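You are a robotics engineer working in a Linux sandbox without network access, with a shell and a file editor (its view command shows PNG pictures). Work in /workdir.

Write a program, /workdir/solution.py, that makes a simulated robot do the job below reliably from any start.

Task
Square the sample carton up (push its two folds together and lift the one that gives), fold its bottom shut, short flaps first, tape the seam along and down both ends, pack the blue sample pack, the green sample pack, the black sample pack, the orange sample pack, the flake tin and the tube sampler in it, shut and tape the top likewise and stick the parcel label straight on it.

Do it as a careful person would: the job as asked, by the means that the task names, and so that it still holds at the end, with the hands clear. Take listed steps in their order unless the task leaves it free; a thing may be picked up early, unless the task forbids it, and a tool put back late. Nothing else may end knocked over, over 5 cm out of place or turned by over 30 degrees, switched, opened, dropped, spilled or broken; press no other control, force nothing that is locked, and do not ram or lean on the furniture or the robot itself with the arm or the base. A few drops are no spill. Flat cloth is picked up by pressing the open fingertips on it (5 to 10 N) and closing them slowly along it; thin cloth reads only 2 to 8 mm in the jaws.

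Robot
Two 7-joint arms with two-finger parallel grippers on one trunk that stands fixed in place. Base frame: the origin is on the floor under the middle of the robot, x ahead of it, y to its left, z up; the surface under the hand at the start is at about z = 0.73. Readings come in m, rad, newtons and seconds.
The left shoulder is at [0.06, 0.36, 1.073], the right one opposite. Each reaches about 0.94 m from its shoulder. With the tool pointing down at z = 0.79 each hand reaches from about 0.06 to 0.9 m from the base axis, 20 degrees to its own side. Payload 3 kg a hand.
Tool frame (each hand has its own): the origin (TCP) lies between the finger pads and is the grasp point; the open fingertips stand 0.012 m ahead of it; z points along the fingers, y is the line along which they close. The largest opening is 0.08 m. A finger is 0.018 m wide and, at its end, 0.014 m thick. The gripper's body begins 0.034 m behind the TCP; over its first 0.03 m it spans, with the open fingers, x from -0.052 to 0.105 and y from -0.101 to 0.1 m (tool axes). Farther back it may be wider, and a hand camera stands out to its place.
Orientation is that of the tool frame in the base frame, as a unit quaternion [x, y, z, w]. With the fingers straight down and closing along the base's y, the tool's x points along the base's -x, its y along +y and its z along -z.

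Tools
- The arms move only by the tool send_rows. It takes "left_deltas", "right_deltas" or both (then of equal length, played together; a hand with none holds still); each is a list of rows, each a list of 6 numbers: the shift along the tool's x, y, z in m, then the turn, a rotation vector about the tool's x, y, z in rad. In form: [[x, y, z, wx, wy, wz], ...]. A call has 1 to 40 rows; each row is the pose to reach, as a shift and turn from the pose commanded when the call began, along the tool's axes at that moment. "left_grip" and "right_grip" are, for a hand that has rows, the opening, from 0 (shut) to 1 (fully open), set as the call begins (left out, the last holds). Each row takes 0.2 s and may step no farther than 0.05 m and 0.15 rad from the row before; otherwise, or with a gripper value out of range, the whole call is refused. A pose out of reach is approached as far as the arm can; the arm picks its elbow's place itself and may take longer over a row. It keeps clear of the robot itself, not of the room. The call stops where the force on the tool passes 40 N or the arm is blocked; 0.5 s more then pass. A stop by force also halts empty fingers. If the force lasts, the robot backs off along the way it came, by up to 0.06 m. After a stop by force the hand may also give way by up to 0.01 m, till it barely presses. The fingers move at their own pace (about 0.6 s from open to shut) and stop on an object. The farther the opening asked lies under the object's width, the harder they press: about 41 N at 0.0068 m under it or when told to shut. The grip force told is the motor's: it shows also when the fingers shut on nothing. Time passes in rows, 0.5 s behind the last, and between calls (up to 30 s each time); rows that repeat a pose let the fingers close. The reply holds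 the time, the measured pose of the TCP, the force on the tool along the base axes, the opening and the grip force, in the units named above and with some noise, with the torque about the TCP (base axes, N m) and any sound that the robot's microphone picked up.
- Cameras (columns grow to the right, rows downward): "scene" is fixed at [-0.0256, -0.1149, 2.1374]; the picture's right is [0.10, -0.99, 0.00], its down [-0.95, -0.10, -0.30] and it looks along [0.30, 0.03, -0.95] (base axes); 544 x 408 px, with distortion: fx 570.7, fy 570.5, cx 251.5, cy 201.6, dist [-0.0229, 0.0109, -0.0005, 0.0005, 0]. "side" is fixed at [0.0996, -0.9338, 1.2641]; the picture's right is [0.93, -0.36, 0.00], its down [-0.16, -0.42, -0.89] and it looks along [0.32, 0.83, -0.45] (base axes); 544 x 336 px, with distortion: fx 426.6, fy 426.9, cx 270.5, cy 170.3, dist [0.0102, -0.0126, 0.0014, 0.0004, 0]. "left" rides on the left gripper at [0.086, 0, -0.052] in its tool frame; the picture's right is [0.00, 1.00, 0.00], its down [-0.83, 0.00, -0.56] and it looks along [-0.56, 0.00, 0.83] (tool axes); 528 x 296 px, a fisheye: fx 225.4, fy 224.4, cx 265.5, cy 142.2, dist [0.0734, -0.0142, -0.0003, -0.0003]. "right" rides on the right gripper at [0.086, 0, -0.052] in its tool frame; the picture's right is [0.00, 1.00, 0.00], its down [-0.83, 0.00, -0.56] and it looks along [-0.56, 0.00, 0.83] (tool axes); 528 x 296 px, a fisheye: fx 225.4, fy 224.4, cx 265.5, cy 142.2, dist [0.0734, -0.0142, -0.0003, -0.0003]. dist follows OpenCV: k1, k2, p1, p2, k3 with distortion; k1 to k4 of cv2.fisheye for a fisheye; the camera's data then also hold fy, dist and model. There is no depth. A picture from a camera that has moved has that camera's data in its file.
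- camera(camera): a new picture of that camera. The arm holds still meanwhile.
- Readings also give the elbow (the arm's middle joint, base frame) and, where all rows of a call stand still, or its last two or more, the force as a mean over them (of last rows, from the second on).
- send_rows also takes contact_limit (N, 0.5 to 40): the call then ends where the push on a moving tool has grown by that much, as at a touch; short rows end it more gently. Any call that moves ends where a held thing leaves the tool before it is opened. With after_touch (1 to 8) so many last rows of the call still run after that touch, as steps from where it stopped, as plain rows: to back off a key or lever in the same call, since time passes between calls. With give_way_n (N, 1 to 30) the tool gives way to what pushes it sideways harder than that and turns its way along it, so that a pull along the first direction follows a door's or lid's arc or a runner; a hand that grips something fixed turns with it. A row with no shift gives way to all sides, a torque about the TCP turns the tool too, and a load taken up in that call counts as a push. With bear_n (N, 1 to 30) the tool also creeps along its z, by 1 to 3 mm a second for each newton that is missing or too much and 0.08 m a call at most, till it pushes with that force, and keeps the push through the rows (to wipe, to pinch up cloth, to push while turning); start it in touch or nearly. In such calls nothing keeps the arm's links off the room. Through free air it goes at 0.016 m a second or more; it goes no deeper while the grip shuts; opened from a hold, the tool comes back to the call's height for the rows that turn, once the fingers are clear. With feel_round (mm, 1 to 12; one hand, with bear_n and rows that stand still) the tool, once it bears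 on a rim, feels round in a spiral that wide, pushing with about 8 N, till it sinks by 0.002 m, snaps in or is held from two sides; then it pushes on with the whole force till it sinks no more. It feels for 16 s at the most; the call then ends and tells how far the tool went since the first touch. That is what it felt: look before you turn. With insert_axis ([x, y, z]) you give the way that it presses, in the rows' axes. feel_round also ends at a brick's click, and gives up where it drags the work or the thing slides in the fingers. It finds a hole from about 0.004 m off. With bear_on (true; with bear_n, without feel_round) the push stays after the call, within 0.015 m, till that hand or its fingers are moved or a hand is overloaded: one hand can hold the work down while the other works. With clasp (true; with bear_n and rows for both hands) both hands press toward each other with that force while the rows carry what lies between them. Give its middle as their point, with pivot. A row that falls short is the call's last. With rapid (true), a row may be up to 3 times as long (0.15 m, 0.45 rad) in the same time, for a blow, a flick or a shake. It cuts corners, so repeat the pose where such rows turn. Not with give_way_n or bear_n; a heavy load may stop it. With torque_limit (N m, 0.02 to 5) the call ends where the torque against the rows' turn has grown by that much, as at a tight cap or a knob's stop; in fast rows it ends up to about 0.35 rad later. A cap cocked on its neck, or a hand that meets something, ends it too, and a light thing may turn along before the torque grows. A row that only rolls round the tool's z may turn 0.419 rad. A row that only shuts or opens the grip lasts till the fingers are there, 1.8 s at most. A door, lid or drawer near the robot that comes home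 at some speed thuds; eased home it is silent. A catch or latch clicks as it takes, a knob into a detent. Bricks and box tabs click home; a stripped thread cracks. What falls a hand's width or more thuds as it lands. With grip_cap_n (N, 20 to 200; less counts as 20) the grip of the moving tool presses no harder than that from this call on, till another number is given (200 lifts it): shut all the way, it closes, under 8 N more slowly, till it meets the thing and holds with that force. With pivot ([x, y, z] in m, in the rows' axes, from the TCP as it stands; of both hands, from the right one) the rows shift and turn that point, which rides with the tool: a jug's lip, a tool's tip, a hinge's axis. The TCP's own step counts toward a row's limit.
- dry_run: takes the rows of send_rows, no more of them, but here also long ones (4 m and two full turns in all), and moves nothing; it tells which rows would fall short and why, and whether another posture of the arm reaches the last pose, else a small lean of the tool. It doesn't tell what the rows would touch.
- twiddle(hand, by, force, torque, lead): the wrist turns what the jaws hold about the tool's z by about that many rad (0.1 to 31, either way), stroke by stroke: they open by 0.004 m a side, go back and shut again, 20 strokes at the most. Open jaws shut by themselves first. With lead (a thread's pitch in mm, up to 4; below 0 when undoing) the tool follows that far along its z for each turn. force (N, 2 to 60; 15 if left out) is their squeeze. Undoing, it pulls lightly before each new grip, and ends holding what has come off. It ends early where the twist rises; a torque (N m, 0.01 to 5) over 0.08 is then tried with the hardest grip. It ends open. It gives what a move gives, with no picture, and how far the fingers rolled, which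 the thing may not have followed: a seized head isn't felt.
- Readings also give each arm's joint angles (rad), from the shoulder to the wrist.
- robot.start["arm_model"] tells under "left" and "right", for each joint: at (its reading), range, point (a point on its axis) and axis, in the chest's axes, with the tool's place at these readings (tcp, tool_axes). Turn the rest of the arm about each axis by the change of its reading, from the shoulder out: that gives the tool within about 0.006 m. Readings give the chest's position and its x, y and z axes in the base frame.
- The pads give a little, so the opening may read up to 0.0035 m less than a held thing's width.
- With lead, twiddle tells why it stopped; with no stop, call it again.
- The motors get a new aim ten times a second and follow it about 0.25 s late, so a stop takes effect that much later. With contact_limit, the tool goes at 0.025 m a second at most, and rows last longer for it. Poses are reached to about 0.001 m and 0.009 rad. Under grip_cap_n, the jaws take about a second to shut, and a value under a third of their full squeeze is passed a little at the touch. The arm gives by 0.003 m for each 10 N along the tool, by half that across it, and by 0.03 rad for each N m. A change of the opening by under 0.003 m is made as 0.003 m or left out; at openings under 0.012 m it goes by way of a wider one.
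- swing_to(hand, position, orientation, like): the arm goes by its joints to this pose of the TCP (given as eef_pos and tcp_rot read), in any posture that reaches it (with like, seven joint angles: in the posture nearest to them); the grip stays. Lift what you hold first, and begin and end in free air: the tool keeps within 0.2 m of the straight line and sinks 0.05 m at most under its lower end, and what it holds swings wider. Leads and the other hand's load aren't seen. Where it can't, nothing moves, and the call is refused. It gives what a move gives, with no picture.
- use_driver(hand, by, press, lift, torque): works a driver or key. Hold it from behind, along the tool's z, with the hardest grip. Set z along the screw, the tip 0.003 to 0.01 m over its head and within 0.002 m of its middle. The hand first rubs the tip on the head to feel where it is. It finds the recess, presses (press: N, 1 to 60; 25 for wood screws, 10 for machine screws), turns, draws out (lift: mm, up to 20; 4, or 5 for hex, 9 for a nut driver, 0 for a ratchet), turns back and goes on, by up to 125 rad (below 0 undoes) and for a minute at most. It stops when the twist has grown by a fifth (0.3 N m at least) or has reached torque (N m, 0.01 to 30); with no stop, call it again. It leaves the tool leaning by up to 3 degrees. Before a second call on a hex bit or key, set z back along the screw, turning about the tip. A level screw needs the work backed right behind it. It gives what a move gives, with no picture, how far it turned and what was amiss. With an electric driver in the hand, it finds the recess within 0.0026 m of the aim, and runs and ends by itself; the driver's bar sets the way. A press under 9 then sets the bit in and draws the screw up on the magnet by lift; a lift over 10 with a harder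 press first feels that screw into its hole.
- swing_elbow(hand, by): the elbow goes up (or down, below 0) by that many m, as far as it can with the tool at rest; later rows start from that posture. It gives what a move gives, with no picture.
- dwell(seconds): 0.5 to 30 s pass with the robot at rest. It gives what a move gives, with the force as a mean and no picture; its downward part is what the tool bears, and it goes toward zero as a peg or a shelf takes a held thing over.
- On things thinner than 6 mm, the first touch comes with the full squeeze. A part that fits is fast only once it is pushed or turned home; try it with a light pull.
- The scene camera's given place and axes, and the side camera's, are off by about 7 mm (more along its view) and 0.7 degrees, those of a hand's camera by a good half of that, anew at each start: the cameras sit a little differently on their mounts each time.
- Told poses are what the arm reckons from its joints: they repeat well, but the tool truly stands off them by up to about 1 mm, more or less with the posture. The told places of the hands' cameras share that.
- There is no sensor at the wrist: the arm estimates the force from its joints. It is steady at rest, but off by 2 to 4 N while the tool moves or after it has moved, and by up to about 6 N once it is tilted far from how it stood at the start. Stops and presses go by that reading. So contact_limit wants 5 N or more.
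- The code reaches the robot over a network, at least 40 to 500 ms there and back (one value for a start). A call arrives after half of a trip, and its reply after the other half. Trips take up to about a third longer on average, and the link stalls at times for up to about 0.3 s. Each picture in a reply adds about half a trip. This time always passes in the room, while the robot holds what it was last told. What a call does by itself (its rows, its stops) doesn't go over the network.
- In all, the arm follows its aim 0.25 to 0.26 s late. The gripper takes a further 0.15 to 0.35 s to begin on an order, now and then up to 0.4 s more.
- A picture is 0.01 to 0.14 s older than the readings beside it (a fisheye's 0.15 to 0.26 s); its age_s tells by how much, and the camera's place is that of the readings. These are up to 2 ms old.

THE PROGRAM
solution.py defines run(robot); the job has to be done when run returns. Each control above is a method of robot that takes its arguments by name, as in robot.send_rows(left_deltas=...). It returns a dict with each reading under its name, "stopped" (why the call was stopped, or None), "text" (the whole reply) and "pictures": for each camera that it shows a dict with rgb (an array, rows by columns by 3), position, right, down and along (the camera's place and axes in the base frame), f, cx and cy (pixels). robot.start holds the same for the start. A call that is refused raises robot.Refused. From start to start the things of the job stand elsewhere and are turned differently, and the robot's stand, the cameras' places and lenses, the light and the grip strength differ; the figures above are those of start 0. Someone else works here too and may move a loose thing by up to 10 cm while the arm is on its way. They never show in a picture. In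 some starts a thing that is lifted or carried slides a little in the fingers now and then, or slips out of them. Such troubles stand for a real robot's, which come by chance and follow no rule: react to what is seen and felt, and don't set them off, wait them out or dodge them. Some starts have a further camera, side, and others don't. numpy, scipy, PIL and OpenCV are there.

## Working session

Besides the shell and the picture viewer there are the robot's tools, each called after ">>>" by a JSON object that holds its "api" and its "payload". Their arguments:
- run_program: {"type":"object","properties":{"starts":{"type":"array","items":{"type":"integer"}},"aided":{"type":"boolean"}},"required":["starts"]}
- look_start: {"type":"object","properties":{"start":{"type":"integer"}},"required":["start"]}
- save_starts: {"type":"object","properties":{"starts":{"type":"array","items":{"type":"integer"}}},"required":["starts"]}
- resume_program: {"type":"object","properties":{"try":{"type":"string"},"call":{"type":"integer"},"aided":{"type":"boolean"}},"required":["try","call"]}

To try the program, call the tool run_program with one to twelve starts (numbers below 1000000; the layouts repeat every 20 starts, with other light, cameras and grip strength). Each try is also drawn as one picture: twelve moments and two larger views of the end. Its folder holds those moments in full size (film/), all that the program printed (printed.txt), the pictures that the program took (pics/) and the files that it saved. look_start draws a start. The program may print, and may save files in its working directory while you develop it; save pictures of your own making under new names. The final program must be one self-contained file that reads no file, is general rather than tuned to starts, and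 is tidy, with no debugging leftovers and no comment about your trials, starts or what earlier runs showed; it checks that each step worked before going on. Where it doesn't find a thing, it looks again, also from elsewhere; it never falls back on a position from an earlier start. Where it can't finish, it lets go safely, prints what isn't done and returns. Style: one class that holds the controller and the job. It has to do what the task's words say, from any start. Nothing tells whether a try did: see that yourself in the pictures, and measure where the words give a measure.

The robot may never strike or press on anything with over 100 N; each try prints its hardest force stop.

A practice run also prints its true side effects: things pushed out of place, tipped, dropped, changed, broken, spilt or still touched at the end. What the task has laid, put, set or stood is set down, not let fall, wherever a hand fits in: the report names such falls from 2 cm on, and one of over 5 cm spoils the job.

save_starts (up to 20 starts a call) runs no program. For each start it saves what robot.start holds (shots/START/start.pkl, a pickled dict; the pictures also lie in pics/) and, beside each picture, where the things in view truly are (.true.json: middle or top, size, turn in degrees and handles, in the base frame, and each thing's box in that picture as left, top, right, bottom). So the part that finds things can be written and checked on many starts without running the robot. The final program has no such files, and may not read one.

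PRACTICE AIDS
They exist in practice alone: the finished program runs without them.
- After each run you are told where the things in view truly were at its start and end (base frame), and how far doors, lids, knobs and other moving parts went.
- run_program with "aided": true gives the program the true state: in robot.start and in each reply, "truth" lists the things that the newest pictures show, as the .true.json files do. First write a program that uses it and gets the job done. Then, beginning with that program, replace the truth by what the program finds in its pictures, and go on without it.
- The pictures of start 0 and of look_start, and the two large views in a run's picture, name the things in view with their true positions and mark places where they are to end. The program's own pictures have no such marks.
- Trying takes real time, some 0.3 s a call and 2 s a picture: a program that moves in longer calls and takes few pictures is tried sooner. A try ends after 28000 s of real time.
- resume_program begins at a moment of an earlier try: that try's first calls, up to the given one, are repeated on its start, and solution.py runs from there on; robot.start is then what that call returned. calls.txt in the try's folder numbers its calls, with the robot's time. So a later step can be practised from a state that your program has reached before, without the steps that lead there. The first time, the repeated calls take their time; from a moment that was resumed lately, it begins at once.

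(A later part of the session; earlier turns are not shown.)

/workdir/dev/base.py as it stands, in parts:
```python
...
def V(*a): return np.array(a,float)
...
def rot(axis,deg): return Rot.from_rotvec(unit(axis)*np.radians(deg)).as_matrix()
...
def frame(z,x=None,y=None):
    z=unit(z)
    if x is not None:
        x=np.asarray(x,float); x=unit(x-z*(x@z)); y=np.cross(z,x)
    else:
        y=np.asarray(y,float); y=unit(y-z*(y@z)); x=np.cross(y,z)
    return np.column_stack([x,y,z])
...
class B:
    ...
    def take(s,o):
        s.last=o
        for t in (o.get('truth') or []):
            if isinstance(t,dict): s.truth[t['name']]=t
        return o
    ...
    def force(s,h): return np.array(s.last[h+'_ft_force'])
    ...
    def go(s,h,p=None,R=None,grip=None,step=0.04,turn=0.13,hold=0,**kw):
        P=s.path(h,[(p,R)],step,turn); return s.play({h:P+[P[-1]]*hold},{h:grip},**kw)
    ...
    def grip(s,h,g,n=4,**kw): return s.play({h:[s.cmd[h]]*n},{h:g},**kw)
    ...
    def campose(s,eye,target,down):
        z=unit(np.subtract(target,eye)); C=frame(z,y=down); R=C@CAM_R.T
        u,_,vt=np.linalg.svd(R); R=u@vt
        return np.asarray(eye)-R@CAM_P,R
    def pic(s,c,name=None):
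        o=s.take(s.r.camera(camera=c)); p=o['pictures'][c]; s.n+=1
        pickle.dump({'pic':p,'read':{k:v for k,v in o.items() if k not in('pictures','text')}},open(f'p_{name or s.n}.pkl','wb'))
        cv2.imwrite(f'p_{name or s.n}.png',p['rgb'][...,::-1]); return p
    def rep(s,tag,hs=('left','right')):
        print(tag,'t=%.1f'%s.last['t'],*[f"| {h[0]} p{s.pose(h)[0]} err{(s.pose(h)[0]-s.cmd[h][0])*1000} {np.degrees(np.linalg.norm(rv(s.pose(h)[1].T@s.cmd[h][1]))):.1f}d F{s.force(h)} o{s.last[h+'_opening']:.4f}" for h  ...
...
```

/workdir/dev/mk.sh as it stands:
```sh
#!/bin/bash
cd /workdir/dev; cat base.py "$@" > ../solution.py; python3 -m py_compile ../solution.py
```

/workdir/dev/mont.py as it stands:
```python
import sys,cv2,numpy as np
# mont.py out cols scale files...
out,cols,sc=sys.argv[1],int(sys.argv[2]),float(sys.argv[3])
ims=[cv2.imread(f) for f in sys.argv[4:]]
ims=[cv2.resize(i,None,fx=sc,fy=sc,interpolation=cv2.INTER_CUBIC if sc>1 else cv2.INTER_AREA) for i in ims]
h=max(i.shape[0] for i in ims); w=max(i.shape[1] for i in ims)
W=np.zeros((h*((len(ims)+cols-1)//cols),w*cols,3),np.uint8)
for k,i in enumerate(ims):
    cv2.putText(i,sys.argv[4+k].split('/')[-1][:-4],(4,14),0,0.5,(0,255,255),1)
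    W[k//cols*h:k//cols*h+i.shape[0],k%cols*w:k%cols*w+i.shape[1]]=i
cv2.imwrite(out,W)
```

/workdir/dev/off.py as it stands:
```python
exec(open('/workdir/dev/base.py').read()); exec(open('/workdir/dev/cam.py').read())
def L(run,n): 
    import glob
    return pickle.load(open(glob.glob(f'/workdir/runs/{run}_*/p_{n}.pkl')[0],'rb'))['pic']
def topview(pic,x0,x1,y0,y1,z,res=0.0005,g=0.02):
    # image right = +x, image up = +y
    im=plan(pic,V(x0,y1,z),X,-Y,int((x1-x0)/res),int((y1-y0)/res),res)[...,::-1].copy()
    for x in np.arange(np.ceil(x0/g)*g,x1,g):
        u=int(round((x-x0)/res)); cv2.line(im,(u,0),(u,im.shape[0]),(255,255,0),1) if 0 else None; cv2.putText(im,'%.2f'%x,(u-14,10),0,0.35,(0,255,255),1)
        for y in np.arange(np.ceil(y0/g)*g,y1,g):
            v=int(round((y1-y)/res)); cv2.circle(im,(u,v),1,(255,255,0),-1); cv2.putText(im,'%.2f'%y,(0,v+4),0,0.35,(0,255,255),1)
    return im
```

>>> {"api": "resume_program", "payload": {"try": "003_start6", "call": 36, "aided": true}}

```text
start 6: the program ran to its end; ended at 90 s after 14 calls; force stops 2, the hardest at 56 N; side effects: none; picture: runs/004_start6/film.png
truly, at the start (base frame, m): sample carton middle [0.462, -0.043, 0.732], turned -86.0 degrees; sample pack middle [0.351, 0.16, 0.752], turned 0.0 degrees; sample carton inside top [0.417, -0.046, 0.813], turned -86.0 degrees; sample pack middle [0.439, 0.16, 0.752], turned 0.0 degrees; sample pack middle [0.527, 0.16, 0.752], turned 0.0 degrees; sample pack middle [0.615, 0.16, 0.752], turned 0.0 degrees; flake tin middle [0.402, 0.282, 0.753], turned -90.0 degrees; tube sampler middle [0.552, 0.282, 0.757], turned -90.0 degrees; parcel label middle [0.527, -0.57, 0.805], turned -89.0 degrees; sample board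 middle [0.482, 0.212, 0.735], turned -90.0 degrees; sample carton back top flap middle [0.564, -0.196, 0.741], turned to 0.1 degrees (shut 90.0, open 0.0); sample carton back wall middle [0.473, -0.202, 0.741], turned to 178.0 degrees (shut 90.0, open 0.0); red tape gun middle [0.509, -0.404, 0.759], turned -8.0 degrees; sample carton right wall middle [0.475, -0.237, 0.735], turned to 2.0 degrees (shut 90.0, open 0.0); muslin middle [0.663, 0.44, 0.752], its own corners [[0.67, 0.476, 0.731], [0.763, 0.472, 0.75], [0.599, 0.44, 0.772], [0.529, 0.456, 0.735]], 20% lying open; sample carton back bottom flap middle [0.382, -0.209, 0.741], turned to 0.1 degrees (shut 90.0, open 0.0)
truly, at the end (base frame, m): sample carton middle [0.457, -0.098, 0.732], turned -87.0 degrees; sample pack middle [0.353, 0.168, 0.752], turned 2.0 degrees; sample carton inside top [0.412, -0.1, 0.813], turned -87.0 degrees; sample pack middle [0.442, 0.18, 0.752], turned -1.0 degrees; sample pack middle [0.529, 0.177, 0.752], turned 0.0 degrees; sample pack middle [0.616, 0.173, 0.752], turned 1.0 degrees; flake tin middle [0.402, 0.291, 0.753], turned -88.0 degrees; tube sampler middle [0.551, 0.294, 0.757], turned -89.0 degrees; parcel label middle [0.527, -0.57, 0.805], turned -89.0 degrees; sample board middle [0.483, 0.224, 0.735], turned -89.0 degrees; sample carton back wall middle [0.461, -0.203, 0.856], turned to 131.3 degrees (shut 90.0, open 0.0); sample carton back bottom flap middle [0.37, -0.208, 0.856], turned to 0.1 degrees (shut 90.0, open 0.0); sample carton left wall middle [0.454, -0.035, 0.795], turned to 48.7 degrees (shut 90.0, open 0.0); sample carton back top flap middle [0.552, -0.199, 0.856], turned to 0.1 degrees (shut 90.0, open 0.0); sample carton right wall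 middle [0.464, -0.267, 0.793], turned to 48.7 degrees (shut 90.0, open 0.0); sample carton left top flap middle [0.541, -0.031, 0.795], turned to 0.1 degrees (shut 90.0, open 0.0)
truly, parts that move: sample carton back top flap turns from 90 (shut) to 0 (open) degrees: 0.1 at the start, 0.1 to 0.1 on the way, 0.1 at the end; sample carton back wall turns from 90 (shut) to 0 (open) degrees: 178 at the start, 68.4 to 178 on the way, 131.3 at the end; sample carton right wall turns from 90 (shut) to 0 (open) degrees: 2 at the start, 2 to 111.6 on the way, 48.7 at the end; sample carton back bottom flap turns from 90 (shut) to 0 (open) degrees: 0.1 at the start, 0.1 to 0.1 on the way, 0.1 at the end; sample carton left wall turns from 90 (shut) to 0 (open) degrees: 2 at the start, 2 to 111.6 on the way, 48.7 at the end; sample carton right bottom flap turns from 90 (shut) to 0 (open) degrees: -0.1 at the start, -0.1 to 0.5 on the way, 0.5 at the end; sample carton left bottom flap turns from 90 (shut) to 0 (open) degrees: 0.1 at the start, 0.1 to 0.1 on the way, 0.1 at the end; sample carton left top flap turns from 90 (shut) to 0 (open) degrees: 0.1 at the start, 0.1 to 0.1 on the way, 0.1 at the end
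06.6)]
  TR [('c left wall', 106.6)]
a t=45.9 | l p[0.4528 0.1583 0.8383] err[-0.5 -3.   2.5] 2.2d F[-0.7 -1.  -0.3] o0.0639 | r p[ 0.4484 -0.1764  0.9008] err[-0.3 -0.1 -0.2] 0.3d F[-0.7 -1.8  5.6] o0.0317
b t=47.7 | r p[ 0.4491 -0.1873  0.9032] err[0.4 1.  2.2] 0.5d F[-0.3 -0.7  8.4] o0.0317
  TR [('c left wall', 102.7)]
b t=49.4 | r p[ 0.4496 -0.1984  0.9052] err[0.9 1.9 4.2] 0.6d F[ 0.3  0.2 14.5] o0.0317
  TR [('c left wall', 98.7)]
b t=51.2 | r p[ 0.4506 -0.2114  0.9063] err[1.9 0.9 5.3] 0.6d F[ 0.1 -1.2 16. ] o0.0317
  TR [('c left wall', 94.0)]
b t=53.0 | r p[ 0.4509 -0.2229  0.9067] err[2.2 1.4 5.7] 0.7d F[ 2.8 -0.4 16.9] o0.0317
  TR [('c left wall', 89.8)]
b t=54.8 | r p[ 0.4512 -0.2355  0.9062] err[2.5 0.8 5.2] 0.7d F[ 3.2 -1.8 14.1] o0.0317
  TR [('c left wall', 85.3)]
b t=56.6 | r p[ 0.4506 -0.2477  0.9048] err[1.9 0.6 3.8] 0.8d F[ 3.6 -4.7 14.1] o0.0317
  TR [('c left wall', 80.8)]
  TR [('c left wall', 48.7)]
  TR [('c left wall', 48.7)]
  TR [('c left wall', 48.7)]
[{'name': 'sample carton', 'centre': [0.457, -0.098, 0.732], 'size': [0.23, 0.101, 0.004], 'yaw': -87.0, 'tilt': 0, 'foot_top_z': [0.73, 0.733]}, {'name': 'sample carton inside', 'top': [0.412, -0.1, 0.813], 'size': [0.218, 0.148], 'yaw': -87.0}, {'name': 'sample carton back wall', 'centre': [0.461, -0.203, 0.856], 'moves': 'turns', 'axis': [-1.0, -0.04, 0.0], 'pivot': [0.466, -0.318, 0.854], 'now': 131.3, 'shut_open': [90.0, 0.0]}, {'name': 'sample carton back bottom flap', 'centre': [0.37, -0.208, 0.856], 'handles': [[0.339, -0.246, 0.856]], 'moves': 'turns', 'axis': [0.04, -1.0, 0.0], 'pivot': [0.411, -0.206, 0.856], 'now': 0.1, 'shut_open': [90.0, 0.0]}, {'name': 'sample carton left wall', 'centre': [0.454, -0.035, 0.795], 'moves': 'turns', 'axis': [-1.0, -0.04, 0.0], 'pivot': [0.456, -0.089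, 0.854], 'now': 48.7, 'shut_open': [90.0, 0.0]}, {'name': 'sample carton back top flap', 'centre': [0.552, -0.199, 0.856], 'handles': [[0.585, -0.198, 0.856]], 'moves': 'turns', 'axis': [-0.04, 1.0, 0.0], 'pivot': [0.512, -0.201, 0.856], 'now': 0.1, 'shut_open': [90.0, 0.0]}, {'name': 'sample carton right wall', 'centre': [0.464, -0.267, 0.793], 'moves': 'turns', 'axis': [-1.0, -0.04, 0.0], 'pivot': [0.462, -0.213, 0.733], 'now': 48.7, 'shut_open': [90.0, 0.0]}, {'name': 'sample carton left top flap', 'centre': [0.541, -0.031, 0.795], 'handles': [[0.573, -0.029, 0.795]], 'moves': 'turns', 'axis': [-0.03, 0.66, -0.75], 'pivot': [0.5, -0.032, 0.795], 'now': 0.1, 'shut_open': [90.0, 0.0]}]
```

```bash
cd /workdir/dev && cat > e4.py <<'E'
def run(robot):
    b=B(robot)
    b.pic('side')
    b.go('left',b.cmd['left'][0]+V(0,0.02,0.01),step=0.005,hold=3)
    b.go('left',b.cmd['left'][0]+V(0,0.03,0.03),step=0.02)
    b.go('left',b.cmd['left'][0]+V(0,0.25,0.15),step=0.03)
    def th(): return b.truth['sample carton left wall']['now']
    c=b.truth['sample carton']; a=np.radians(c['yaw']); u=V(np.cos(a),np.sin(a),0)
    t0=np.radians(th()); p0=b.cmd['right'][0]
    def arc(d,ex=0):
        t=np.radians(d); return p0+0.16*(u*(np.cos(t)-np.cos(t0))+Z*(np.sin(t)-np.sin(t0)))-Z*ex
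    for d in (110,115,120,125,130,135,140,145,150):
        b.go('right',arc(d,0.002),step=0.005,hold=2); b.rep(f'th{d}',['right']); print('   ',th(),b.truth['sample carton']['centre'])
    b.pic('side','s1')
    for d in (145,140,130,120,110):
        b.go('right',arc(d,0.0),step=0.005,hold=2); b.rep(f'th{d}',['right']); print('   ',th(),b.truth['sample carton']['centre'])
    for k in range(4):
        b.go('right',b.cmd['right'][0]+V(0,-0.015,0.012),step=0.005,hold=3); b.rep('b',['right']); print('   ',th(),b.truth['sample carton']['centre'])
    b.go('right',b.cmd['right'][0]+V(0,-0.05,0.1))
    b.take(robot.dwell(seconds=3)); print('   ',th(),b.truth['sample carton']['centre'])
    b.pic('side','s2')
E
./mk.sh e4.py
```

```text
(no output)
```

>>> {"api": "resume_program", "payload": {"try": "003_start6", "call": 36, "aided": true}}

```text
start 6: the program ran to its end; ended at 83 s after 26 calls; force stops 3, the hardest at 48 N; side effects: none; picture: runs/005_start6/film.png
truly, at the start (base frame, m): sample carton middle [0.462, -0.043, 0.732], turned -86.0 degrees; sample pack middle [0.351, 0.16, 0.752], turned 0.0 degrees; sample carton inside top [0.417, -0.046, 0.813], turned -86.0 degrees; sample pack middle [0.439, 0.16, 0.752], turned 0.0 degrees; sample pack middle [0.527, 0.16, 0.752], turned 0.0 degrees; sample pack middle [0.615, 0.16, 0.752], turned 0.0 degrees; flake tin middle [0.402, 0.282, 0.753], turned -90.0 degrees; tube sampler middle [0.552, 0.282, 0.757], turned -90.0 degrees; parcel label middle [0.527, -0.57, 0.805], turned -89.0 degrees; sample board middle [0.482, 0.212, 0.735], turned -90.0 degrees; sample carton back top flap middle [0.564, -0.196, 0.741], turned to 0.1 degrees (shut 90.0, open 0.0); sample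 carton back wall middle [0.473, -0.202, 0.741], turned to 178.0 degrees (shut 90.0, open 0.0); red tape gun middle [0.509, -0.404, 0.759], turned -8.0 degrees; sample carton right wall middle [0.475, -0.237, 0.735], turned to 2.0 degrees (shut 90.0, open 0.0); muslin middle [0.663, 0.44, 0.752], its own corners [[0.67, 0.476, 0.731], [0.763, 0.472, 0.75], [0.599, 0.44, 0.772], [0.529, 0.456, 0.735]], 20% lying open; sample carton back bottom flap middle [0.382, -0.209, 0.741], turned to 0.1 degrees (shut 90.0, open 0.0)
truly, at the end (base frame, m): sample carton middle [0.459, -0.103, 0.732], turned -87.0 degrees; sample pack middle [0.353, 0.168, 0.752], turned 2.0 degrees; sample pack middle [0.443, 0.187, 0.752], turned -2.0 degrees; sample pack middle [0.528, 0.175, 0.752], turned 1.0 degrees; sample pack middle [0.616, 0.175, 0.752], turned 1.0 degrees; flake tin middle [0.401, 0.292, 0.753], turned -88.0 degrees; tube sampler middle [0.551, 0.296, 0.757], turned -89.0 degrees; parcel label middle [0.527, -0.57, 0.805], turned -89.0 degrees; sample carton back wall middle [0.458, -0.095, 0.895], turned to 87.4 degrees (shut 90.0, open 0.0); sample carton right wall middle [0.465, -0.216, 0.814], turned to 92.6 degrees (shut 90.0, open 0.0); sample carton back bottom flap middle [0.367, -0.1, 0.895], turned to 0.1 degrees (shut 90.0, open 0.0); sample carton right bottom flap middle [0.377, -0.22, 0.813], turned to 0.5 degrees (shut 90.0, open 0.0); sample carton back top flap middle [0.55, -0.091, 0.895], turned to 0.1 degrees (shut 90.0, open 0.0); sample carton right top flap middle [0.552, -0.211, 0.813], turned to -0.1 degrees (shut 90.0, open 0.0); sample board middle [0.483, 0.225, 0.735], turned -88.0 degrees; muslin middle [0.663, 0.44, 0.752], its own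 corners [[0.67, 0.476, 0.731], [0.763, 0.472, 0.75], [0.599, 0.44, 0.772], [0.529, 0.456, 0.735]], 20% lying open
truly, parts that move: sample carton back top flap turns from 90 (shut) to 0 (open) degrees: 0.1 at the start, 0.1 to 0.1 on the way, 0.1 at the end; sample carton back wall turns from 90 (shut) to 0 (open) degrees: 178 at the start, 45 to 178 on the way, 87.4 at the end; sample carton right wall turns from 90 (shut) to 0 (open) degrees: 2 at the start, 2 to 135.1 on the way, 92.6 at the end; sample carton back bottom flap turns from 90 (shut) to 0 (open) degrees: 0.1 at the start, 0.1 to 0.1 on the way, 0.1 at the end; sample carton left wall turns from 90 (shut) to 0 (open) degrees: 106.7 at the start, 106.6 to 106.7 on the way, 106.6 at the end; sample carton left top flap turns from 90 (shut) to 0 (open) degrees: 0.1 at the start, 0.1 to 0.1 on the way, 0.1 at the end; sample carton right bottom flap turns from 90 (shut) to 0 (open) degrees: 0.5 at the start, 0.5 to 0.5 on the way, 0.5 at the end; sample carton left bottom flap turns from 90 (shut) to 0 (open) degrees: 0.1 at the start, 0.1 to 0.1 on the way, 0.1 at the end
 p[ 0.4468 -0.1293  0.878 ] err[0.5107 1.001  1.2673] 0.3d F[0.2 0.9 6.5] o0.0317
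    106.6 [0.46, -0.101, 0.732]
th130 t=55.4 | r p[ 0.4457 -0.1186  0.8674] err[-0.0097  0.6424 -0.8355] 0.3d F[-1.5  0.3  4.2] o0.0317
    106.6 [0.46, -0.104, 0.732]
th135 t=56.9 | r p[ 0.4459 -0.1098  0.8619] err[ 0.7289 -0.8345  3.0945] 0.5d F[ 0.1 -5.6 11.6] o0.0315
    106.6 [0.46, -0.101, 0.732]
th140 t=58.5 | r p[ 0.448  -0.1016  0.8614] err[ 3.3224 -2.0516 12.8856] 0.7d F[ -1.8 -13.4  37.6] o0.0315
    106.6 [0.462, -0.093, 0.732]
STOP stopped in row 2 (right hand): the force on the tool passed its limit at 48 N (the readings are from after the stop); the commanded pose is now the measured one
th145 t=59.4 | r p[ 0.4483 -0.1005  0.8619] err[0. 0. 0.] 0.0d F[-1.7 -2.4  7.6] o0.0317
    106.6 [0.462, -0.092, 0.732]
STOP stopped in row 5 (right hand): the force on the tool passed its limit at 44 N (the readings are from after the stop); the commanded pose is now the measured one
th150 t=60.9 | r p[ 0.4495 -0.0966  0.8622] err[0. 0. 0.] 0.0d F[-0.8 -1.4  6.6] o0.0317
    106.6 [0.463, -0.088, 0.732]
STOP stopped in row 4 (right hand): the force on the tool passed its limit at 46 N (the readings are from after the stop); the commanded pose is now the measured one
th145 t=62.4 | r p[ 0.4497 -0.0962  0.8622] err[0. 0. 0.] 0.0d F[-0.3 -1.9  8.1] o0.0317
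    106.6 [0.463, -0.087, 0.732]
th140 t=64.0 | r p[ 0.4496 -0.0964  0.8616] err[ 4.9224  3.1484 11.0856] 0.6d F[ 4.1 -2.6 32.4] o0.0317
    106.6 [0.463, -0.087, 0.732]
th130 t=66.2 | r p[ 0.4464 -0.1191  0.8692] err[ 0.6903  0.1424 -1.0355] 0.1d F[-0.7 -2.3  3.2] o0.0317
    106.6 [0.459, -0.103, 0.732]
th120 t=68.3 | r p[ 0.4472 -0.1416  0.8852] err[ 0.2946  0.4571 -1.0325] 0.1d F[-1.5 -2.9  1.6] o0.0317
    106.6 [0.459, -0.103, 0.732]
th110 t=70.5 | r p[ 0.4487 -0.1669  0.8971] err[ 0.4717  0.3993 -0.9192] 0.1d F[-0.3 -0.2  2.7] o0.0317
    106.6 [0.459, -0.103, 0.732]
b t=72.5 | r p[ 0.4482 -0.1817  0.909 ] err[-0.0283  0.5993 -1.0192] 0.1d F[ 0.6 -2.   2. ] o0.0317
    106.6 [0.459, -0.103, 0.732]
b t=74.5 | r p[ 0.4482 -0.197   0.9208] err[-0.0283  0.2993 -1.2192] 0.1d F[-1.3 -1.4  0.6] o0.0317
    106.6 [0.459, -0.103, 0.732]
b t=76.4 | r p[ 0.4484 -0.2119  0.9328] err[ 0.1717  0.3993 -1.2192] 0.1d F[-1.7 -0.7  1.8] o0.0317
    106.6 [0.459, -0.103, 0.732]
b t=78.4 | r p[ 0.4477 -0.2262  0.9451] err[-0.5283  1.0993 -0.9192] 0.1d F[0.1 0.4 1.6] o0.0317
    106.6 [0.459, -0.103, 0.732]
    106.6 [0.459, -0.103, 0.732]
```

```bash
cd /workdir/runs; cat 005*/printed.txt | cut -c1-150
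```

```text
th110 t=49.0 | r p[ 0.4482 -0.1661  0.8976] err[-0.0283  1.1993  1.5808] 0.3d F[-2.2 -0.9  8.4] o0.0315
    106.6 [0.459, -0.1, 0.732]
th115 t=50.6 | r p[ 0.4474 -0.1533  0.892 ] err[-0.1534  1.1212  1.3224] 0.4d F[-3.9  0.   7.8] o0.0315
    106.6 [0.459, -0.1, 0.732]
th120 t=52.2 | r p[ 0.4469 -0.141   0.8857] err[-0.0054  1.0571  1.4675] 0.4d F[-2.9  1.1  6.3] o0.0315
    106.6 [0.459, -0.101, 0.732]
th125 t=53.8 | r p[ 0.4468 -0.1293  0.878 ] err[0.5107 1.001  1.2673] 0.3d F[0.2 0.9 6.5] o0.0317
    106.6 [0.46, -0.101, 0.732]
th130 t=55.4 | r p[ 0.4457 -0.1186  0.8674] err[-0.0097  0.6424 -0.8355] 0.3d F[-1.5  0.3  4.2] o0.0317
    106.6 [0.46, -0.104, 0.732]
th135 t=56.9 | r p[ 0.4459 -0.1098  0.8619] err[ 0.7289 -0.8345  3.0945] 0.5d F[ 0.1 -5.6 11.6] o0.0315
    106.6 [0.46, -0.101, 0.732]
th140 t=58.5 | r p[ 0.448  -0.1016  0.8614] err[ 3.3224 -2.0516 12.8856] 0.7d F[ -1.8 -13.4  37.6] o0.0315
    106.6 [0.462, -0.093, 0.732]
STOP stopped in row 2 (right hand): the force on the tool passed its limit at 48 N (the readings are from after the stop); the commanded pose is now t
th145 t=59.4 | r p[ 0.4483 -0.1005  0.8619] err[0. 0. 0.] 0.0d F[-1.7 -2.4  7.6] o0.0317
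    106.6 [0.462, -0.092, 0.732]
STOP stopped in row 5 (right hand): the force on the tool passed its limit at 44 N (the readings are from after the stop); the commanded pose is now t
th150 t=60.9 | r p[ 0.4495 -0.0966  0.8622] err[0. 0. 0.] 0.0d F[-0.8 -1.4  6.6] o0.0317
    106.6 [0.463, -0.088, 0.732]
STOP stopped in row 4 (right hand): the force on the tool passed its limit at 46 N (the readings are from after the stop); the commanded pose is now t
th145 t=62.4 | r p[ 0.4497 -0.0962  0.8622] err[0. 0. 0.] 0.0d F[-0.3 -1.9  8.1] o0.0317
    106.6 [0.463, -0.087, 0.732]
th140 t=64.0 | r p[ 0.4496 -0.0964  0.8616] err[ 4.9224  3.1484 11.0856] 0.6d F[ 4.1 -2.6 32.4] o0.0317
    106.6 [0.463, -0.087, 0.732]
th130 t=66.2 | r p[ 0.4464 -0.1191  0.8692] err[ 0.6903  0.1424 -1.0355] 0.1d F[-0.7 -2.3  3.2] o0.0317
    106.6 [0.459, -0.103, 0.732]
th120 t=68.3 | r p[ 0.4472 -0.1416  0.8852] err[ 0.2946  0.4571 -1.0325] 0.1d F[-1.5 -2.9  1.6] o0.0317
    106.6 [0.459, -0.103, 0.732]
th110 t=70.5 | r p[ 0.4487 -0.1669  0.8971] err[ 0.4717  0.3993 -0.9192] 0.1d F[-0.3 -0.2  2.7] o0.0317
    106.6 [0.459, -0.103, 0.732]
b t=72.5 | r p[ 0.4482 -0.1817  0.909 ] err[-0.0283  0.5993 -1.0192] 0.1d F[ 0.6 -2.   2. ] o0.0317
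    106.6 [0.459, -0.103, 0.732]
b t=74.5 | r p[ 0.4482 -0.197   0.9208] err[-0.0283  0.2993 -1.2192] 0.1d F[-1.3 -1.4  0.6] o0.0317
    106.6 [0.459, -0.103, 0.732]
b t=76.4 | r p[ 0.4484 -0.2119  0.9328] err[ 0.1717  0.3993 -1.2192] 0.1d F[-1.7 -0.7  1.8] o0.0317
    106.6 [0.459, -0.103, 0.732]
b t=78.4 | r p[ 0.4477 -0.2262  0.9451] err[-0.5283  1.0993 -0.9192] 0.1d F[0.1 0.4 1.6] o0.0317
    106.6 [0.459, -0.103, 0.732]
    106.6 [0.459, -0.103, 0.732]
```

```bash
cd /workdir/dev
cat >> base.py <<'E'
    def T(s,name):
        for t in s.last.get('truth') or []:
            if t['name']==name or t['name']=='sample carton '+name: return t
    def ang(s):
        return ' '.join('%s=%.0f'%(''.join(w[0] if w!='bottom' and w!='back' else w[:2] for w in t['name'].split()[2:]),t['now']) for t in sorted(s.last.get('truth') or [],key=lambda t:t['name']) if 'now' in t)
E
cat > e5.py <<'E'
def run(robot):
    b=B(robot)
    g=b.truth['red tape gun']; a=np.radians(g['yaw']); ex=V(np.cos(a),np.sin(a),0); ey=np.cross(Z,ex); H=V(*g['handles'][0])
    G0=np.column_stack([ex,ey,Z])
    for k,d in enumerate((0.0,0.12,0.22)):
        p,R=b.campose(H+ex*d+Z*0.19,H+ex*d,ex); b.go('right',p,R,hold=2); b.pic('right',f'g{k}')
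    R=frame(-Z,x=-ex); p=H+ex*0.04
    b.go('right',p+Z*0.08,R,grip=0.6); b.go('right',p,R,step=0.015,hold=3); b.rep('at',['right']); print(b.last['right_moment'])
    b.grip('right',0,n=7); b.rep('shut',['right']); print(b.last['right_grip_force'],b.last['right_moment']); b.pic('right','h0')
    b.go('right',p+Z*0.1,R,step=0.01,hold=4); b.rep('up',['right']); print(b.last['right_moment']); b.pic('right','h1'); print(b.T('red tape gun'))
    Rg=G0.T@R; ROL=V(0.232,-0.033,0); PG=V(0.04,0,0)
    def gun(rol,pitch):
        G=rot(Y,pitch)@np.column_stack([X,Z,-Y]); return rol+G@(PG-ROL),G@Rg
    b.go('right',p+Z*0.22,R)
    b.go('right',*gun(V(0.56,-0.15,0.86),45),step=0.03,turn=0.1,hold=4); b.rep('up45',['right']); print(b.last['right_moment'],b.last['right_joint angles']); b.pic('right','h2'); print(b.T('red tape gun'))
    # left hand holds the carton and watches
    RL=rot(X,-10)@frame(-Z,x=Y)
    b.go('left',V(0.47,0.0,0.80),RL); b.go('left',V(0.47,0.0,0.757),RL,step=0.01,hold=1)
    b.go('left',hold=10,bear_n=10,bear_on=True); b.rep('bear'); b.pic('left','l0')
    b.pic('side','s0')
    rol=V(0.56,-0.15,0.76)
    b.go('right',*gun(rol,45),step=0.01,hold=3); b.rep('near',['right']); f0=b.force('right')
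    for k in range(14):
        rol=rol-Z*0.0015; b.go('right',*gun(rol,45),hold=3); f=b.force('right')-f0; print(rol,f,b.last['right_moment'],b.last['right_opening'])
        if f[2]>4: break
    b.pic('side','s1')
    for k in range(8):
        rol=rol-X*0.015; b.go('right',*gun(rol,45),step=0.004,hold=3); f=b.force('right')-f0; print(rol,f,b.last['right_moment'],b.last['right_opening'],b.last['text'].split('\n')[-1][:80])
    b.pic('side','s2'); b.pic('left','l2'); b.pic('right','h3'); print(b.last['truth'])
E
./mk.sh e5.py
```

```text
(no output)
```

>>> {"api": "run_program", "payload": {"starts": [6], "aided": true}}

```text
start 6: the program ran to its end; ended at 68 s after 47 calls; force stops 0; side effects: wj carton left is still touched; wj carton left top is still touched; picture: runs/006_start6/film.png
truly, at the start (base frame, m): sample carton middle [0.462, -0.043, 0.732], turned -86.0 degrees; sample pack middle [0.351, 0.16, 0.752], turned 0.0 degrees; sample carton inside top [0.417, -0.046, 0.813], turned -86.0 degrees; sample pack middle [0.439, 0.16, 0.752], turned 0.0 degrees; sample pack middle [0.527, 0.16, 0.752], turned 0.0 degrees; sample pack middle [0.615, 0.16, 0.752], turned 0.0 degrees; flake tin middle [0.402, 0.282, 0.753], turned -90.0 degrees; tube sampler middle [0.552, 0.282, 0.757], turned -90.0 degrees; parcel label middle [0.527, -0.57, 0.805], turned -89.0 degrees; sample board middle [0.482, 0.212, 0.735], turned -90.0 degrees; sample carton back top flap middle [0.564, -0.196, 0.741], turned to 0.1 degrees (shut 90.0, open 0.0); sample carton back wall middle [0.473, -0.202, 0.741], turned to 178.0 degrees (shut 90.0, open 0.0); red tape gun middle [0.509, -0.404, 0.759], turned -8.0 degrees; sample carton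 right wall middle [0.475, -0.237, 0.735], turned to 2.0 degrees (shut 90.0, open 0.0); muslin middle [0.663, 0.44, 0.752], its own corners [[0.67, 0.476, 0.731], [0.763, 0.472, 0.75], [0.599, 0.44, 0.772], [0.529, 0.456, 0.735]], 20% lying open; sample carton back bottom flap middle [0.382, -0.209, 0.741], turned to 0.1 degrees (shut 90.0, open 0.0)
truly, at the end (base frame, m): sample carton middle [0.463, -0.044, 0.732], turned -86.0 degrees; sample pack middle [0.351, 0.16, 0.752], turned 0.0 degrees; sample carton inside top [0.418, -0.047, 0.813], turned -86.0 degrees; sample pack middle [0.439, 0.16, 0.752], turned 0.0 degrees; sample pack middle [0.527, 0.16, 0.752], turned 0.0 degrees; sample pack middle [0.615, 0.16, 0.752], turned 0.0 degrees; flake tin middle [0.402, 0.282, 0.753], turned -90.0 degrees; tube sampler middle [0.552, 0.282, 0.757], turned -90.0 degrees; parcel label middle [0.527, -0.57, 0.805], turned -89.0 degrees; sample carton left wall middle [0.46, -0.009, 0.738], turned to 2.0 degrees (shut 90.0, open 0.0); sample carton left top flap middle [0.547, -0.003, 0.738], turned to 0.3 degrees (shut 90.0, open 0.0); sample carton front top flap middle [0.554, -0.038, 0.732], turned to 0.0 degrees (shut 90.0, open 0.0); sample carton left bottom flap middle [0.373, -0.015, 0.738], turned to 0.1 degrees (shut 90.0, open 0.0); sample carton front bottom flap middle [0.371, -0.05, 0.732], turned to 0.1 degrees (shut 90.0, open 0.0); sample carton back bottom flap middle [0.383, -0.21, 0.741], turned to 0.1 degrees (shut 90.0, open 0.0); sample carton right bottom flap middle [0.389, -0.245, 0.734], turned to -0.1 degrees (shut 90.0, open 0.0)
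truly, parts that move: sample carton back top flap turns from 90 (shut) to 0 (open) degrees: 0.1 at the start, 0.1 to 0.1 on the way, 0.1 at the end; sample carton back wall turns from 90 (shut) to 0 (open) degrees: 178 at the start, 178 to 178 on the way, 178 at the end; sample carton right wall turns from 90 (shut) to 0 (open) degrees: 2 at the start, 2 to 2 on the way, 2 at the end; sample carton back bottom flap turns from 90 (shut) to 0 (open) degrees: 0.1 at the start, 0.1 to 0.1 on the way, 0.1 at the end; sample carton right bottom flap turns from 90 (shut) to 0 (open) degrees: -0.1 at the start, -0.1 to -0.1 on the way, -0.1 at the end; sample carton right top flap turns from 90 (shut) to 0 (open) degrees: -0.1 at the start, -0.1 to -0.1 on the way, -0.1 at the end; sample carton front bottom flap turns from 90 (shut) to 0 (open) degrees: 0.1 at the start, 0.1 to 0.1 on the way, 0.1 at the end; sample carton left wall turns from 90 (shut) to 0 (open) degrees: 2 at the start, 2 to 2 on the way, 2 at the end
de', 'top': [0.418, -0.047, 0.813], 'size': [0.218, 0.148], 'yaw': -86.0}, {'name': 'sample pack', 'centre': [0.439, 0.16, 0.752], 'size': [0.056, 0.103, 0.023], 'yaw': 0.0, 'tilt': 0, 'foot_top_z': [0.741, 0.764]}, {'name': 'sample pack', 'centre': [0.527, 0.16, 0.752], 'size': [0.056, 0.103, 0.023], 'yaw': 0.0, 'tilt': 0, 'foot_top_z': [0.741, 0.764]}, {'name': 'sample pack', 'centre': [0.615, 0.16, 0.752], 'size': [0.056, 0.103, 0.023], 'yaw': 0.0, 'tilt': 0, 'foot_top_z': [0.741, 0.764]}, {'name': 'flake tin', 'centre': [0.402, 0.282, 0.753], 'size': [0.056, 0.08, 0.024], 'yaw': -90.0, 'tilt': 0, 'foot_top_z': [0.741, 0.765]}, {'name': 'tube sampler', 'centre': [0.552, 0.282, 0.757], 'size': [0.045, 0.106, 0.033], 'yaw': -90.0, 'tilt': 0, 'foot_top_z': [0.741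, 0.774]}, {'name': 'parcel label', 'centre': [0.527, -0.57, 0.805], 'size': [0.076, 0.114, 0.0], 'yaw': -89.0, 'tilt': 0, 'foot_top_z': [0.804, 0.806]}, {'name': 'sample carton left wall', 'centre': [0.46, -0.009, 0.738], 'moves': 'turns', 'axis': [-1.0, -0.07, 0.0], 'pivot': [0.466, -0.089, 0.739], 'now': 2.0, 'shut_open': [90.0, 0.0]}, {'name': 'sample carton left top flap', 'centre': [0.547, -0.003, 0.738], 'handles': [[0.58, -0.001, 0.738]], 'moves': 'turns', 'axis': [-0.07, 1.0, -0.04], 'pivot': [0.507, -0.006, 0.738], 'now': 0.3, 'shut_open': [90.0, 0.0]}, {'name': 'sample carton front top flap', 'centre': [0.554, -0.038, 0.732], 'handles': [[0.586, -0.035, 0.732]], 'moves': 'turns', 'axis': [0.07, -1.0, 0.0], 'pivot': [0.513, -0.041, 0.732], 'now': 0.0, 'shut_open': [90.0, 0.0]}, {'name': 'sample carton left bottom flap', 'centre': [0.373, -0.015, 0.738], 'handles': [[0.343, -0.043, 0.739]], 'moves': 'turns', 'axis': [0.07, -1.0, 0.04], 'pivot': [0.414, -0.012, 0.738], 'now': 0.1, 'shut_open': [90.0, 0.0]}, {'name': 'sample carton front bottom flap', 'centre': [0.371, -0.05, 0.732], 'handles': [[0.337, -0.015, 0.732]], 'moves': 'turns', 'axis': [-0.07, 1.0, 0.0], 'pivot': [0.412, -0.047, 0.732], 'now': 0.1, 'shut_open': [90.0, 0.0]}, {'name': 'sample carton back bottom flap', 'centre': [0.383, -0.21, 0.741], 'handles': [[0.353, -0.249, 0.741]], 'moves': 'turns', 'axis': [0.07, -1.0, 0.0], 'pivot': [0.423, -0.207, 0.741], 'now': 0.1, 'shut_open': [90.0, 0.0]}, {'name': 'sample carton right bottom flap', 'centre': [0.389, -0.245, 0.734], 'handles': [[0.355, -0.221, 0.734]], 'moves': 'turns', 'axis': [-0.07, 1.0, -0.04], 'pivot': [0.429, -0.242, 0.735], 'now': -0.1, 'shut_open': [90.0, 0.0]}]
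```

```bash
cd /workdir/runs/006*; head -n -1 printed.txt | cut -c1-230;  python3 ../../dev/mont.py ../../v/a.png 3 1.1 p_h0.png p_h1.png p_h2.png p_s0.png p_s1.png p_s2.png p_l0.png p_l2.png p_h3.png
```

```text
at t=10.4 | r p[ 0.4541 -0.4137  0.759 ] err[ 0.4893 -0.1331  0.    ] 0.2d F[-2.1 -2.   3.1] o0.0481
[0.21, -0.02, 0.04]
shut t=12.8 | r p[ 0.454  -0.4137  0.759 ] err[ 0.3893 -0.1331  0.    ] 0.2d F[-2.5 -1.7  3.2] o0.0219
42.1 [0.29, -0.08, 0.14]
STOP stopped in row 7 (right hand): the held thing left the tool; the commanded pose is now the measured one
up t=14.6 | r p[ 0.4535 -0.4141  0.8199] err[0. 0. 0.] 0.0d F[ 0.2 -0.6  1.5] o0.0000
[0.06, 0.09, 0.02]
{'name': 'red tape gun', 'centre': [0.498, -0.415, 0.759], 'size': [0.307, 0.125, 0.058], 'yaw': -9.0, 'tilt': 0, 'foot_top_z': [0.73, 0.788], 'handles': [[0.403, -0.417, 0.759]]}
up45 t=20.9 | r p[ 0.4482 -0.1506  1.0191] err[ 0.63  -0.6    0.001] 0.4d F[-1.7 -1.6  1.1] o0.0000
[-0.17, 0.3, -0.51] [0.243, -0.003, -0.234, 2.625, 1.578, 1.559, -0.267]
None
bear t=28.8 | l p[ 0.4706 -0.0012  0.7528] err[0. 0. 0.] 0.0d F[-1.   2.8 10.6] o0.0798 | r p[ 0.4479 -0.1502  1.0193] err[ 0.33  -0.2    0.201] 0.5d F[-2.6 -1.7 -1. ] o0.0000
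near t=32.2 | r p[ 0.4475 -0.1497  0.9193] err[-0.07   0.3    0.201] 0.4d F[-0.6  0.   1.3] o0.0000
[ 0.56   -0.15    0.7585] [ 0.6 -0.5  0.1] [-0.18, 0.43, -0.44] 0.0
[ 0.56  -0.15   0.757] [ 0.5 -0.5 -0.2] [-0.2, 0.38, -0.39] 0.0
[ 0.56   -0.15    0.7555] [-0.1 -1.2  0.4] [-0.25, 0.41, -0.45] 0.0
[ 0.56  -0.15   0.754] [-0.2 -1.2 -0.2] [-0.13, 0.39, -0.49] 0.0
[ 0.56   -0.15    0.7525] [-0.6 -1.7 -0.1] [-0.19, 0.4, -0.58] 0.0
[ 0.56  -0.15   0.751] [-1.4 -1.1 -0.5] [-0.18, 0.51, -0.68] 0.0
[ 0.56   -0.15    0.7495] [-1.3 -0.5 -1.2] [-0.11, 0.51, -0.65] 0.0
[ 0.56  -0.15   0.748] [-0.4 -1.2 -1.5] [-0.09, 0.45, -0.56] 0.0
[ 0.56   -0.15    0.7465] [ 0.1 -2.  -2.4] [-0.01, 0.52, -0.54] 0.0
[ 0.56  -0.15   0.745] [ 0.  -1.3 -1.9] [-0.06, 0.56, -0.52] 0.0
[ 0.56   -0.15    0.7435] [-0.1 -1.9 -2.1] [-0.01, 0.51, -0.58] 0.0
[ 0.56  -0.15   0.742] [-0.1 -2.3 -2. ] [-0.06, 0.53, -0.48] 0.0
[ 0.56   -0.15    0.7405] [-0.2 -2.  -0.8] [-0.09, 0.53, -0.51] 0.0
[ 0.56  -0.15   0.739] [-0.7 -1.3 -1. ] [-0.07, 0.47, -0.56] 0.0
[ 0.545 -0.15   0.739] [-0.5 -1.2 -1.2] [0.06, 0.48, -0.6] 0.0 chest axes: [[1.0, 0.0, 0.0002], [0.0, 1.0, 0.0], [-0.0002, 0.0, 1.0]]
[ 0.53  -0.15   0.739] [-0.7 -2.2 -1.8] [0.07, 0.36, -0.52] 0.0 chest axes: [[1.0, 0.0, 0.0002], [0.0, 1.0, 0.0], [-0.0002, 0.0, 1.0]]
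[ 0.515 -0.15   0.739] [-1.1 -0.6 -1.6] [-0.01, 0.33, -0.66] 0.0 chest axes: [[1.0, 0.0, 0.0002], [0.0, 1.0, 0.0], [-0.0002, 0.0, 1.0]]
[ 0.5   -0.15   0.739] [ 0.4 -1.  -1.7] [-0.02, 0.23, -0.36] 0.0 chest axes: [[1.0, 0.0, 0.0002], [0.0, 1.0, 0.0], [-0.0002, 0.0, 1.0]]
[ 0.485 -0.15   0.739] [-0.6  0.2 -1.1] [0.02, 0.32, -0.42] 0.0 chest axes: [[1.0, 0.0, 0.0002], [0.0, 1.0, 0.0], [-0.0002, 0.0, 1.0]]
[ 0.47  -0.15   0.739] [ 1.9 -1.1 -0.4] [-0.24, 0.32, -0.2] 0.0 chest axes: [[1.0, 0.0, 0.0002], [0.0, 1.0, 0.0], [-0.0002, 0.0, 1.0]]
[ 0.455 -0.15   0.739] [-0.9 -2.5 -2.4] [0.1, 0.5, -0.57] 0.0 chest axes: [[1.0, 0.0, 0.0002], [0.0, 1.0, 0.0], [-0.0002, 0.0, 1.0]]
[ 0.44  -0.15   0.739] [ 0.4 -1.5 -0.7] [-0.07, 0.48, -0.46] 0.0 chest axes: [[1.0, 0.0, 0.0002], [0.0, 1.0, 0.0], [-0.0002, 0.0, 1.0]]
```

View /workdir/v/a.png

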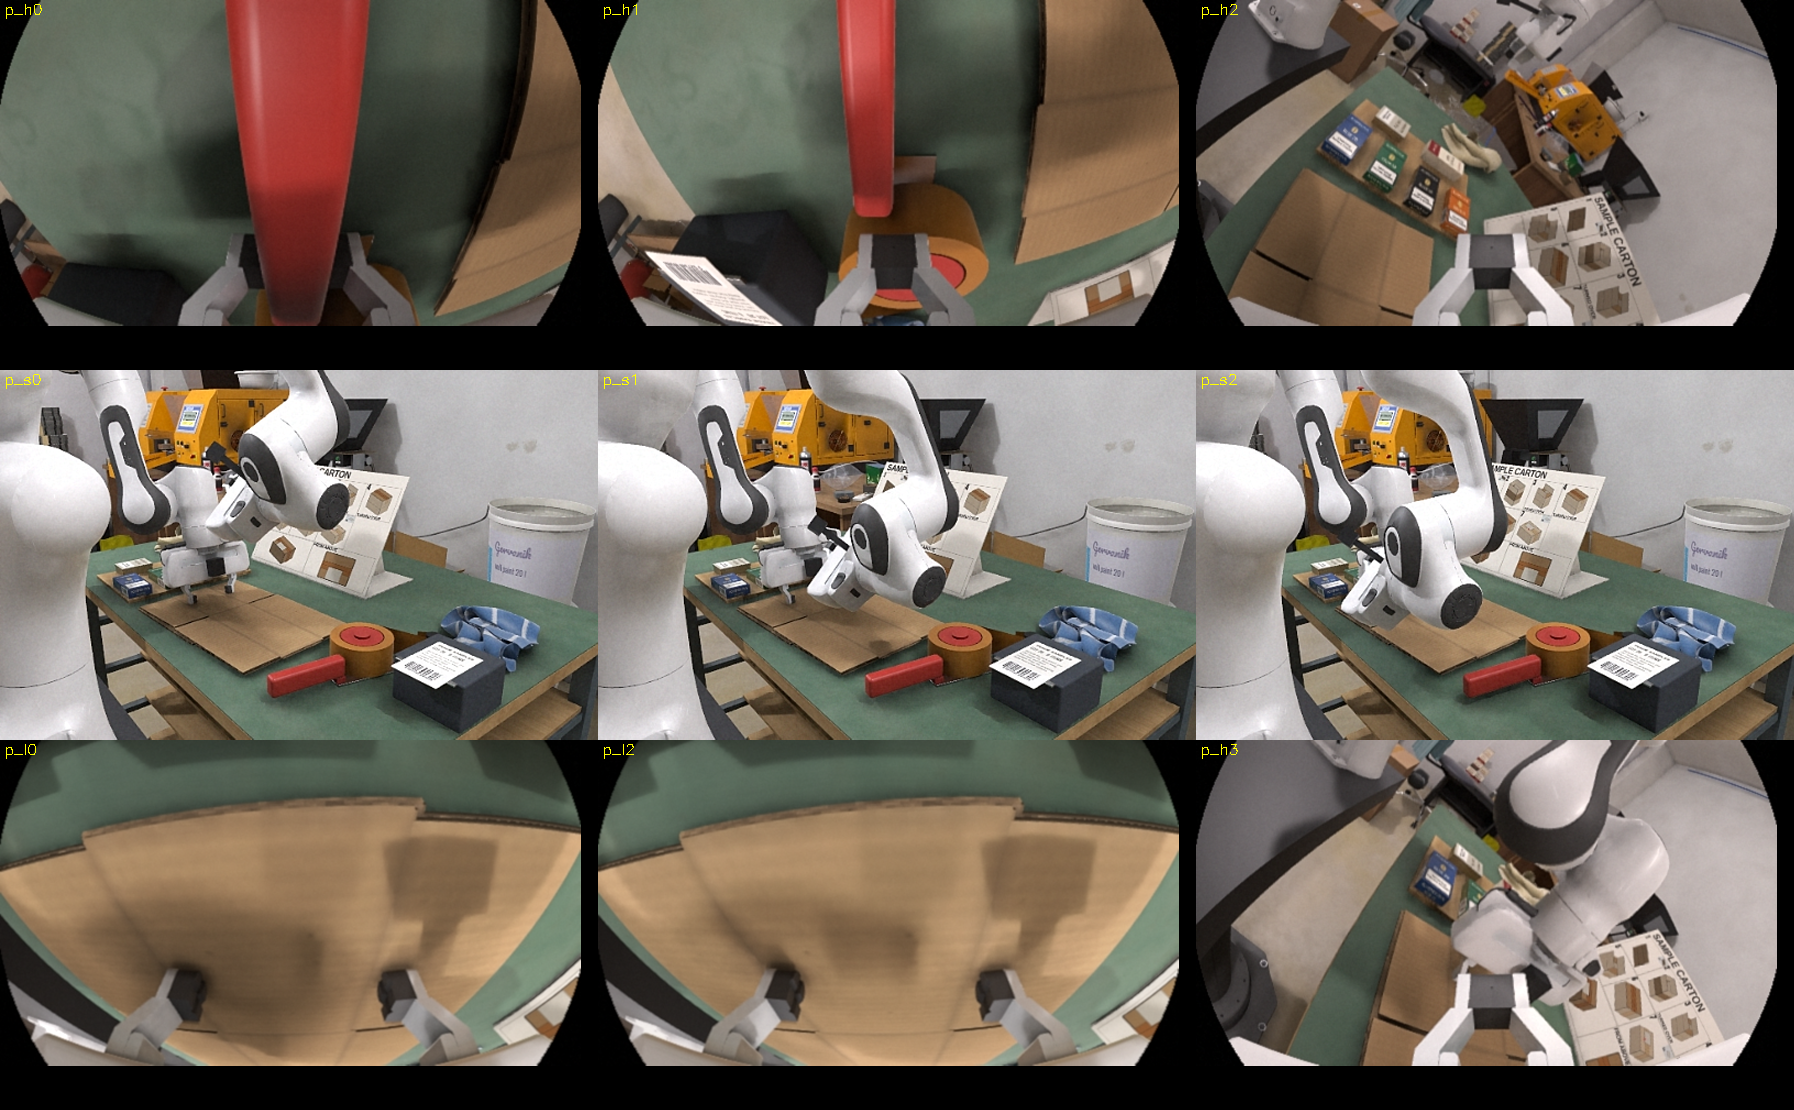

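```bash
cd /workdir/dev && cat > e6.py <<'E'
def run(robot):
    b=B(robot)
    b.go('right',V(0.35,-0.5,1.1)); b.pic('side'); 
    g=b.truth['red tape gun']; a=np.radians(g['yaw']); ex=V(np.cos(a),np.sin(a),0); ey=np.cross(Z,ex); H=V(*g['handles'][0])
    R=frame(-Z,x=-ex); p=H+ex*0.044-Z*0.003
    b.go('right',p+Z*0.08,R,grip=0.6); b.go('right',p,R,step=0.015,hold=3); b.rep('at',['right']); print(b.last['right_moment'])
    b.grip('right',0,n=7); b.rep('shut',['right']); print(b.last['right_grip_force'],b.last['right_moment']); b.pic('side')
    for z in (0.004,0.008,0.012,0.02,0.03,0.04,0.05,0.06,0.08,0.1):
        o=b.go('right',p+Z*z,R,step=0.004,hold=4); g=b.T('red tape gun') or {}
        print(z,b.force('right'),b.last['right_moment'],b.last['right_opening'],g.get('centre'),g.get('tilt'),g.get('foot_top_z'))
        if o['stopped']: break
    b.pic('side','s')
E
./mk.sh e6.py
```

```text
(no output)
```

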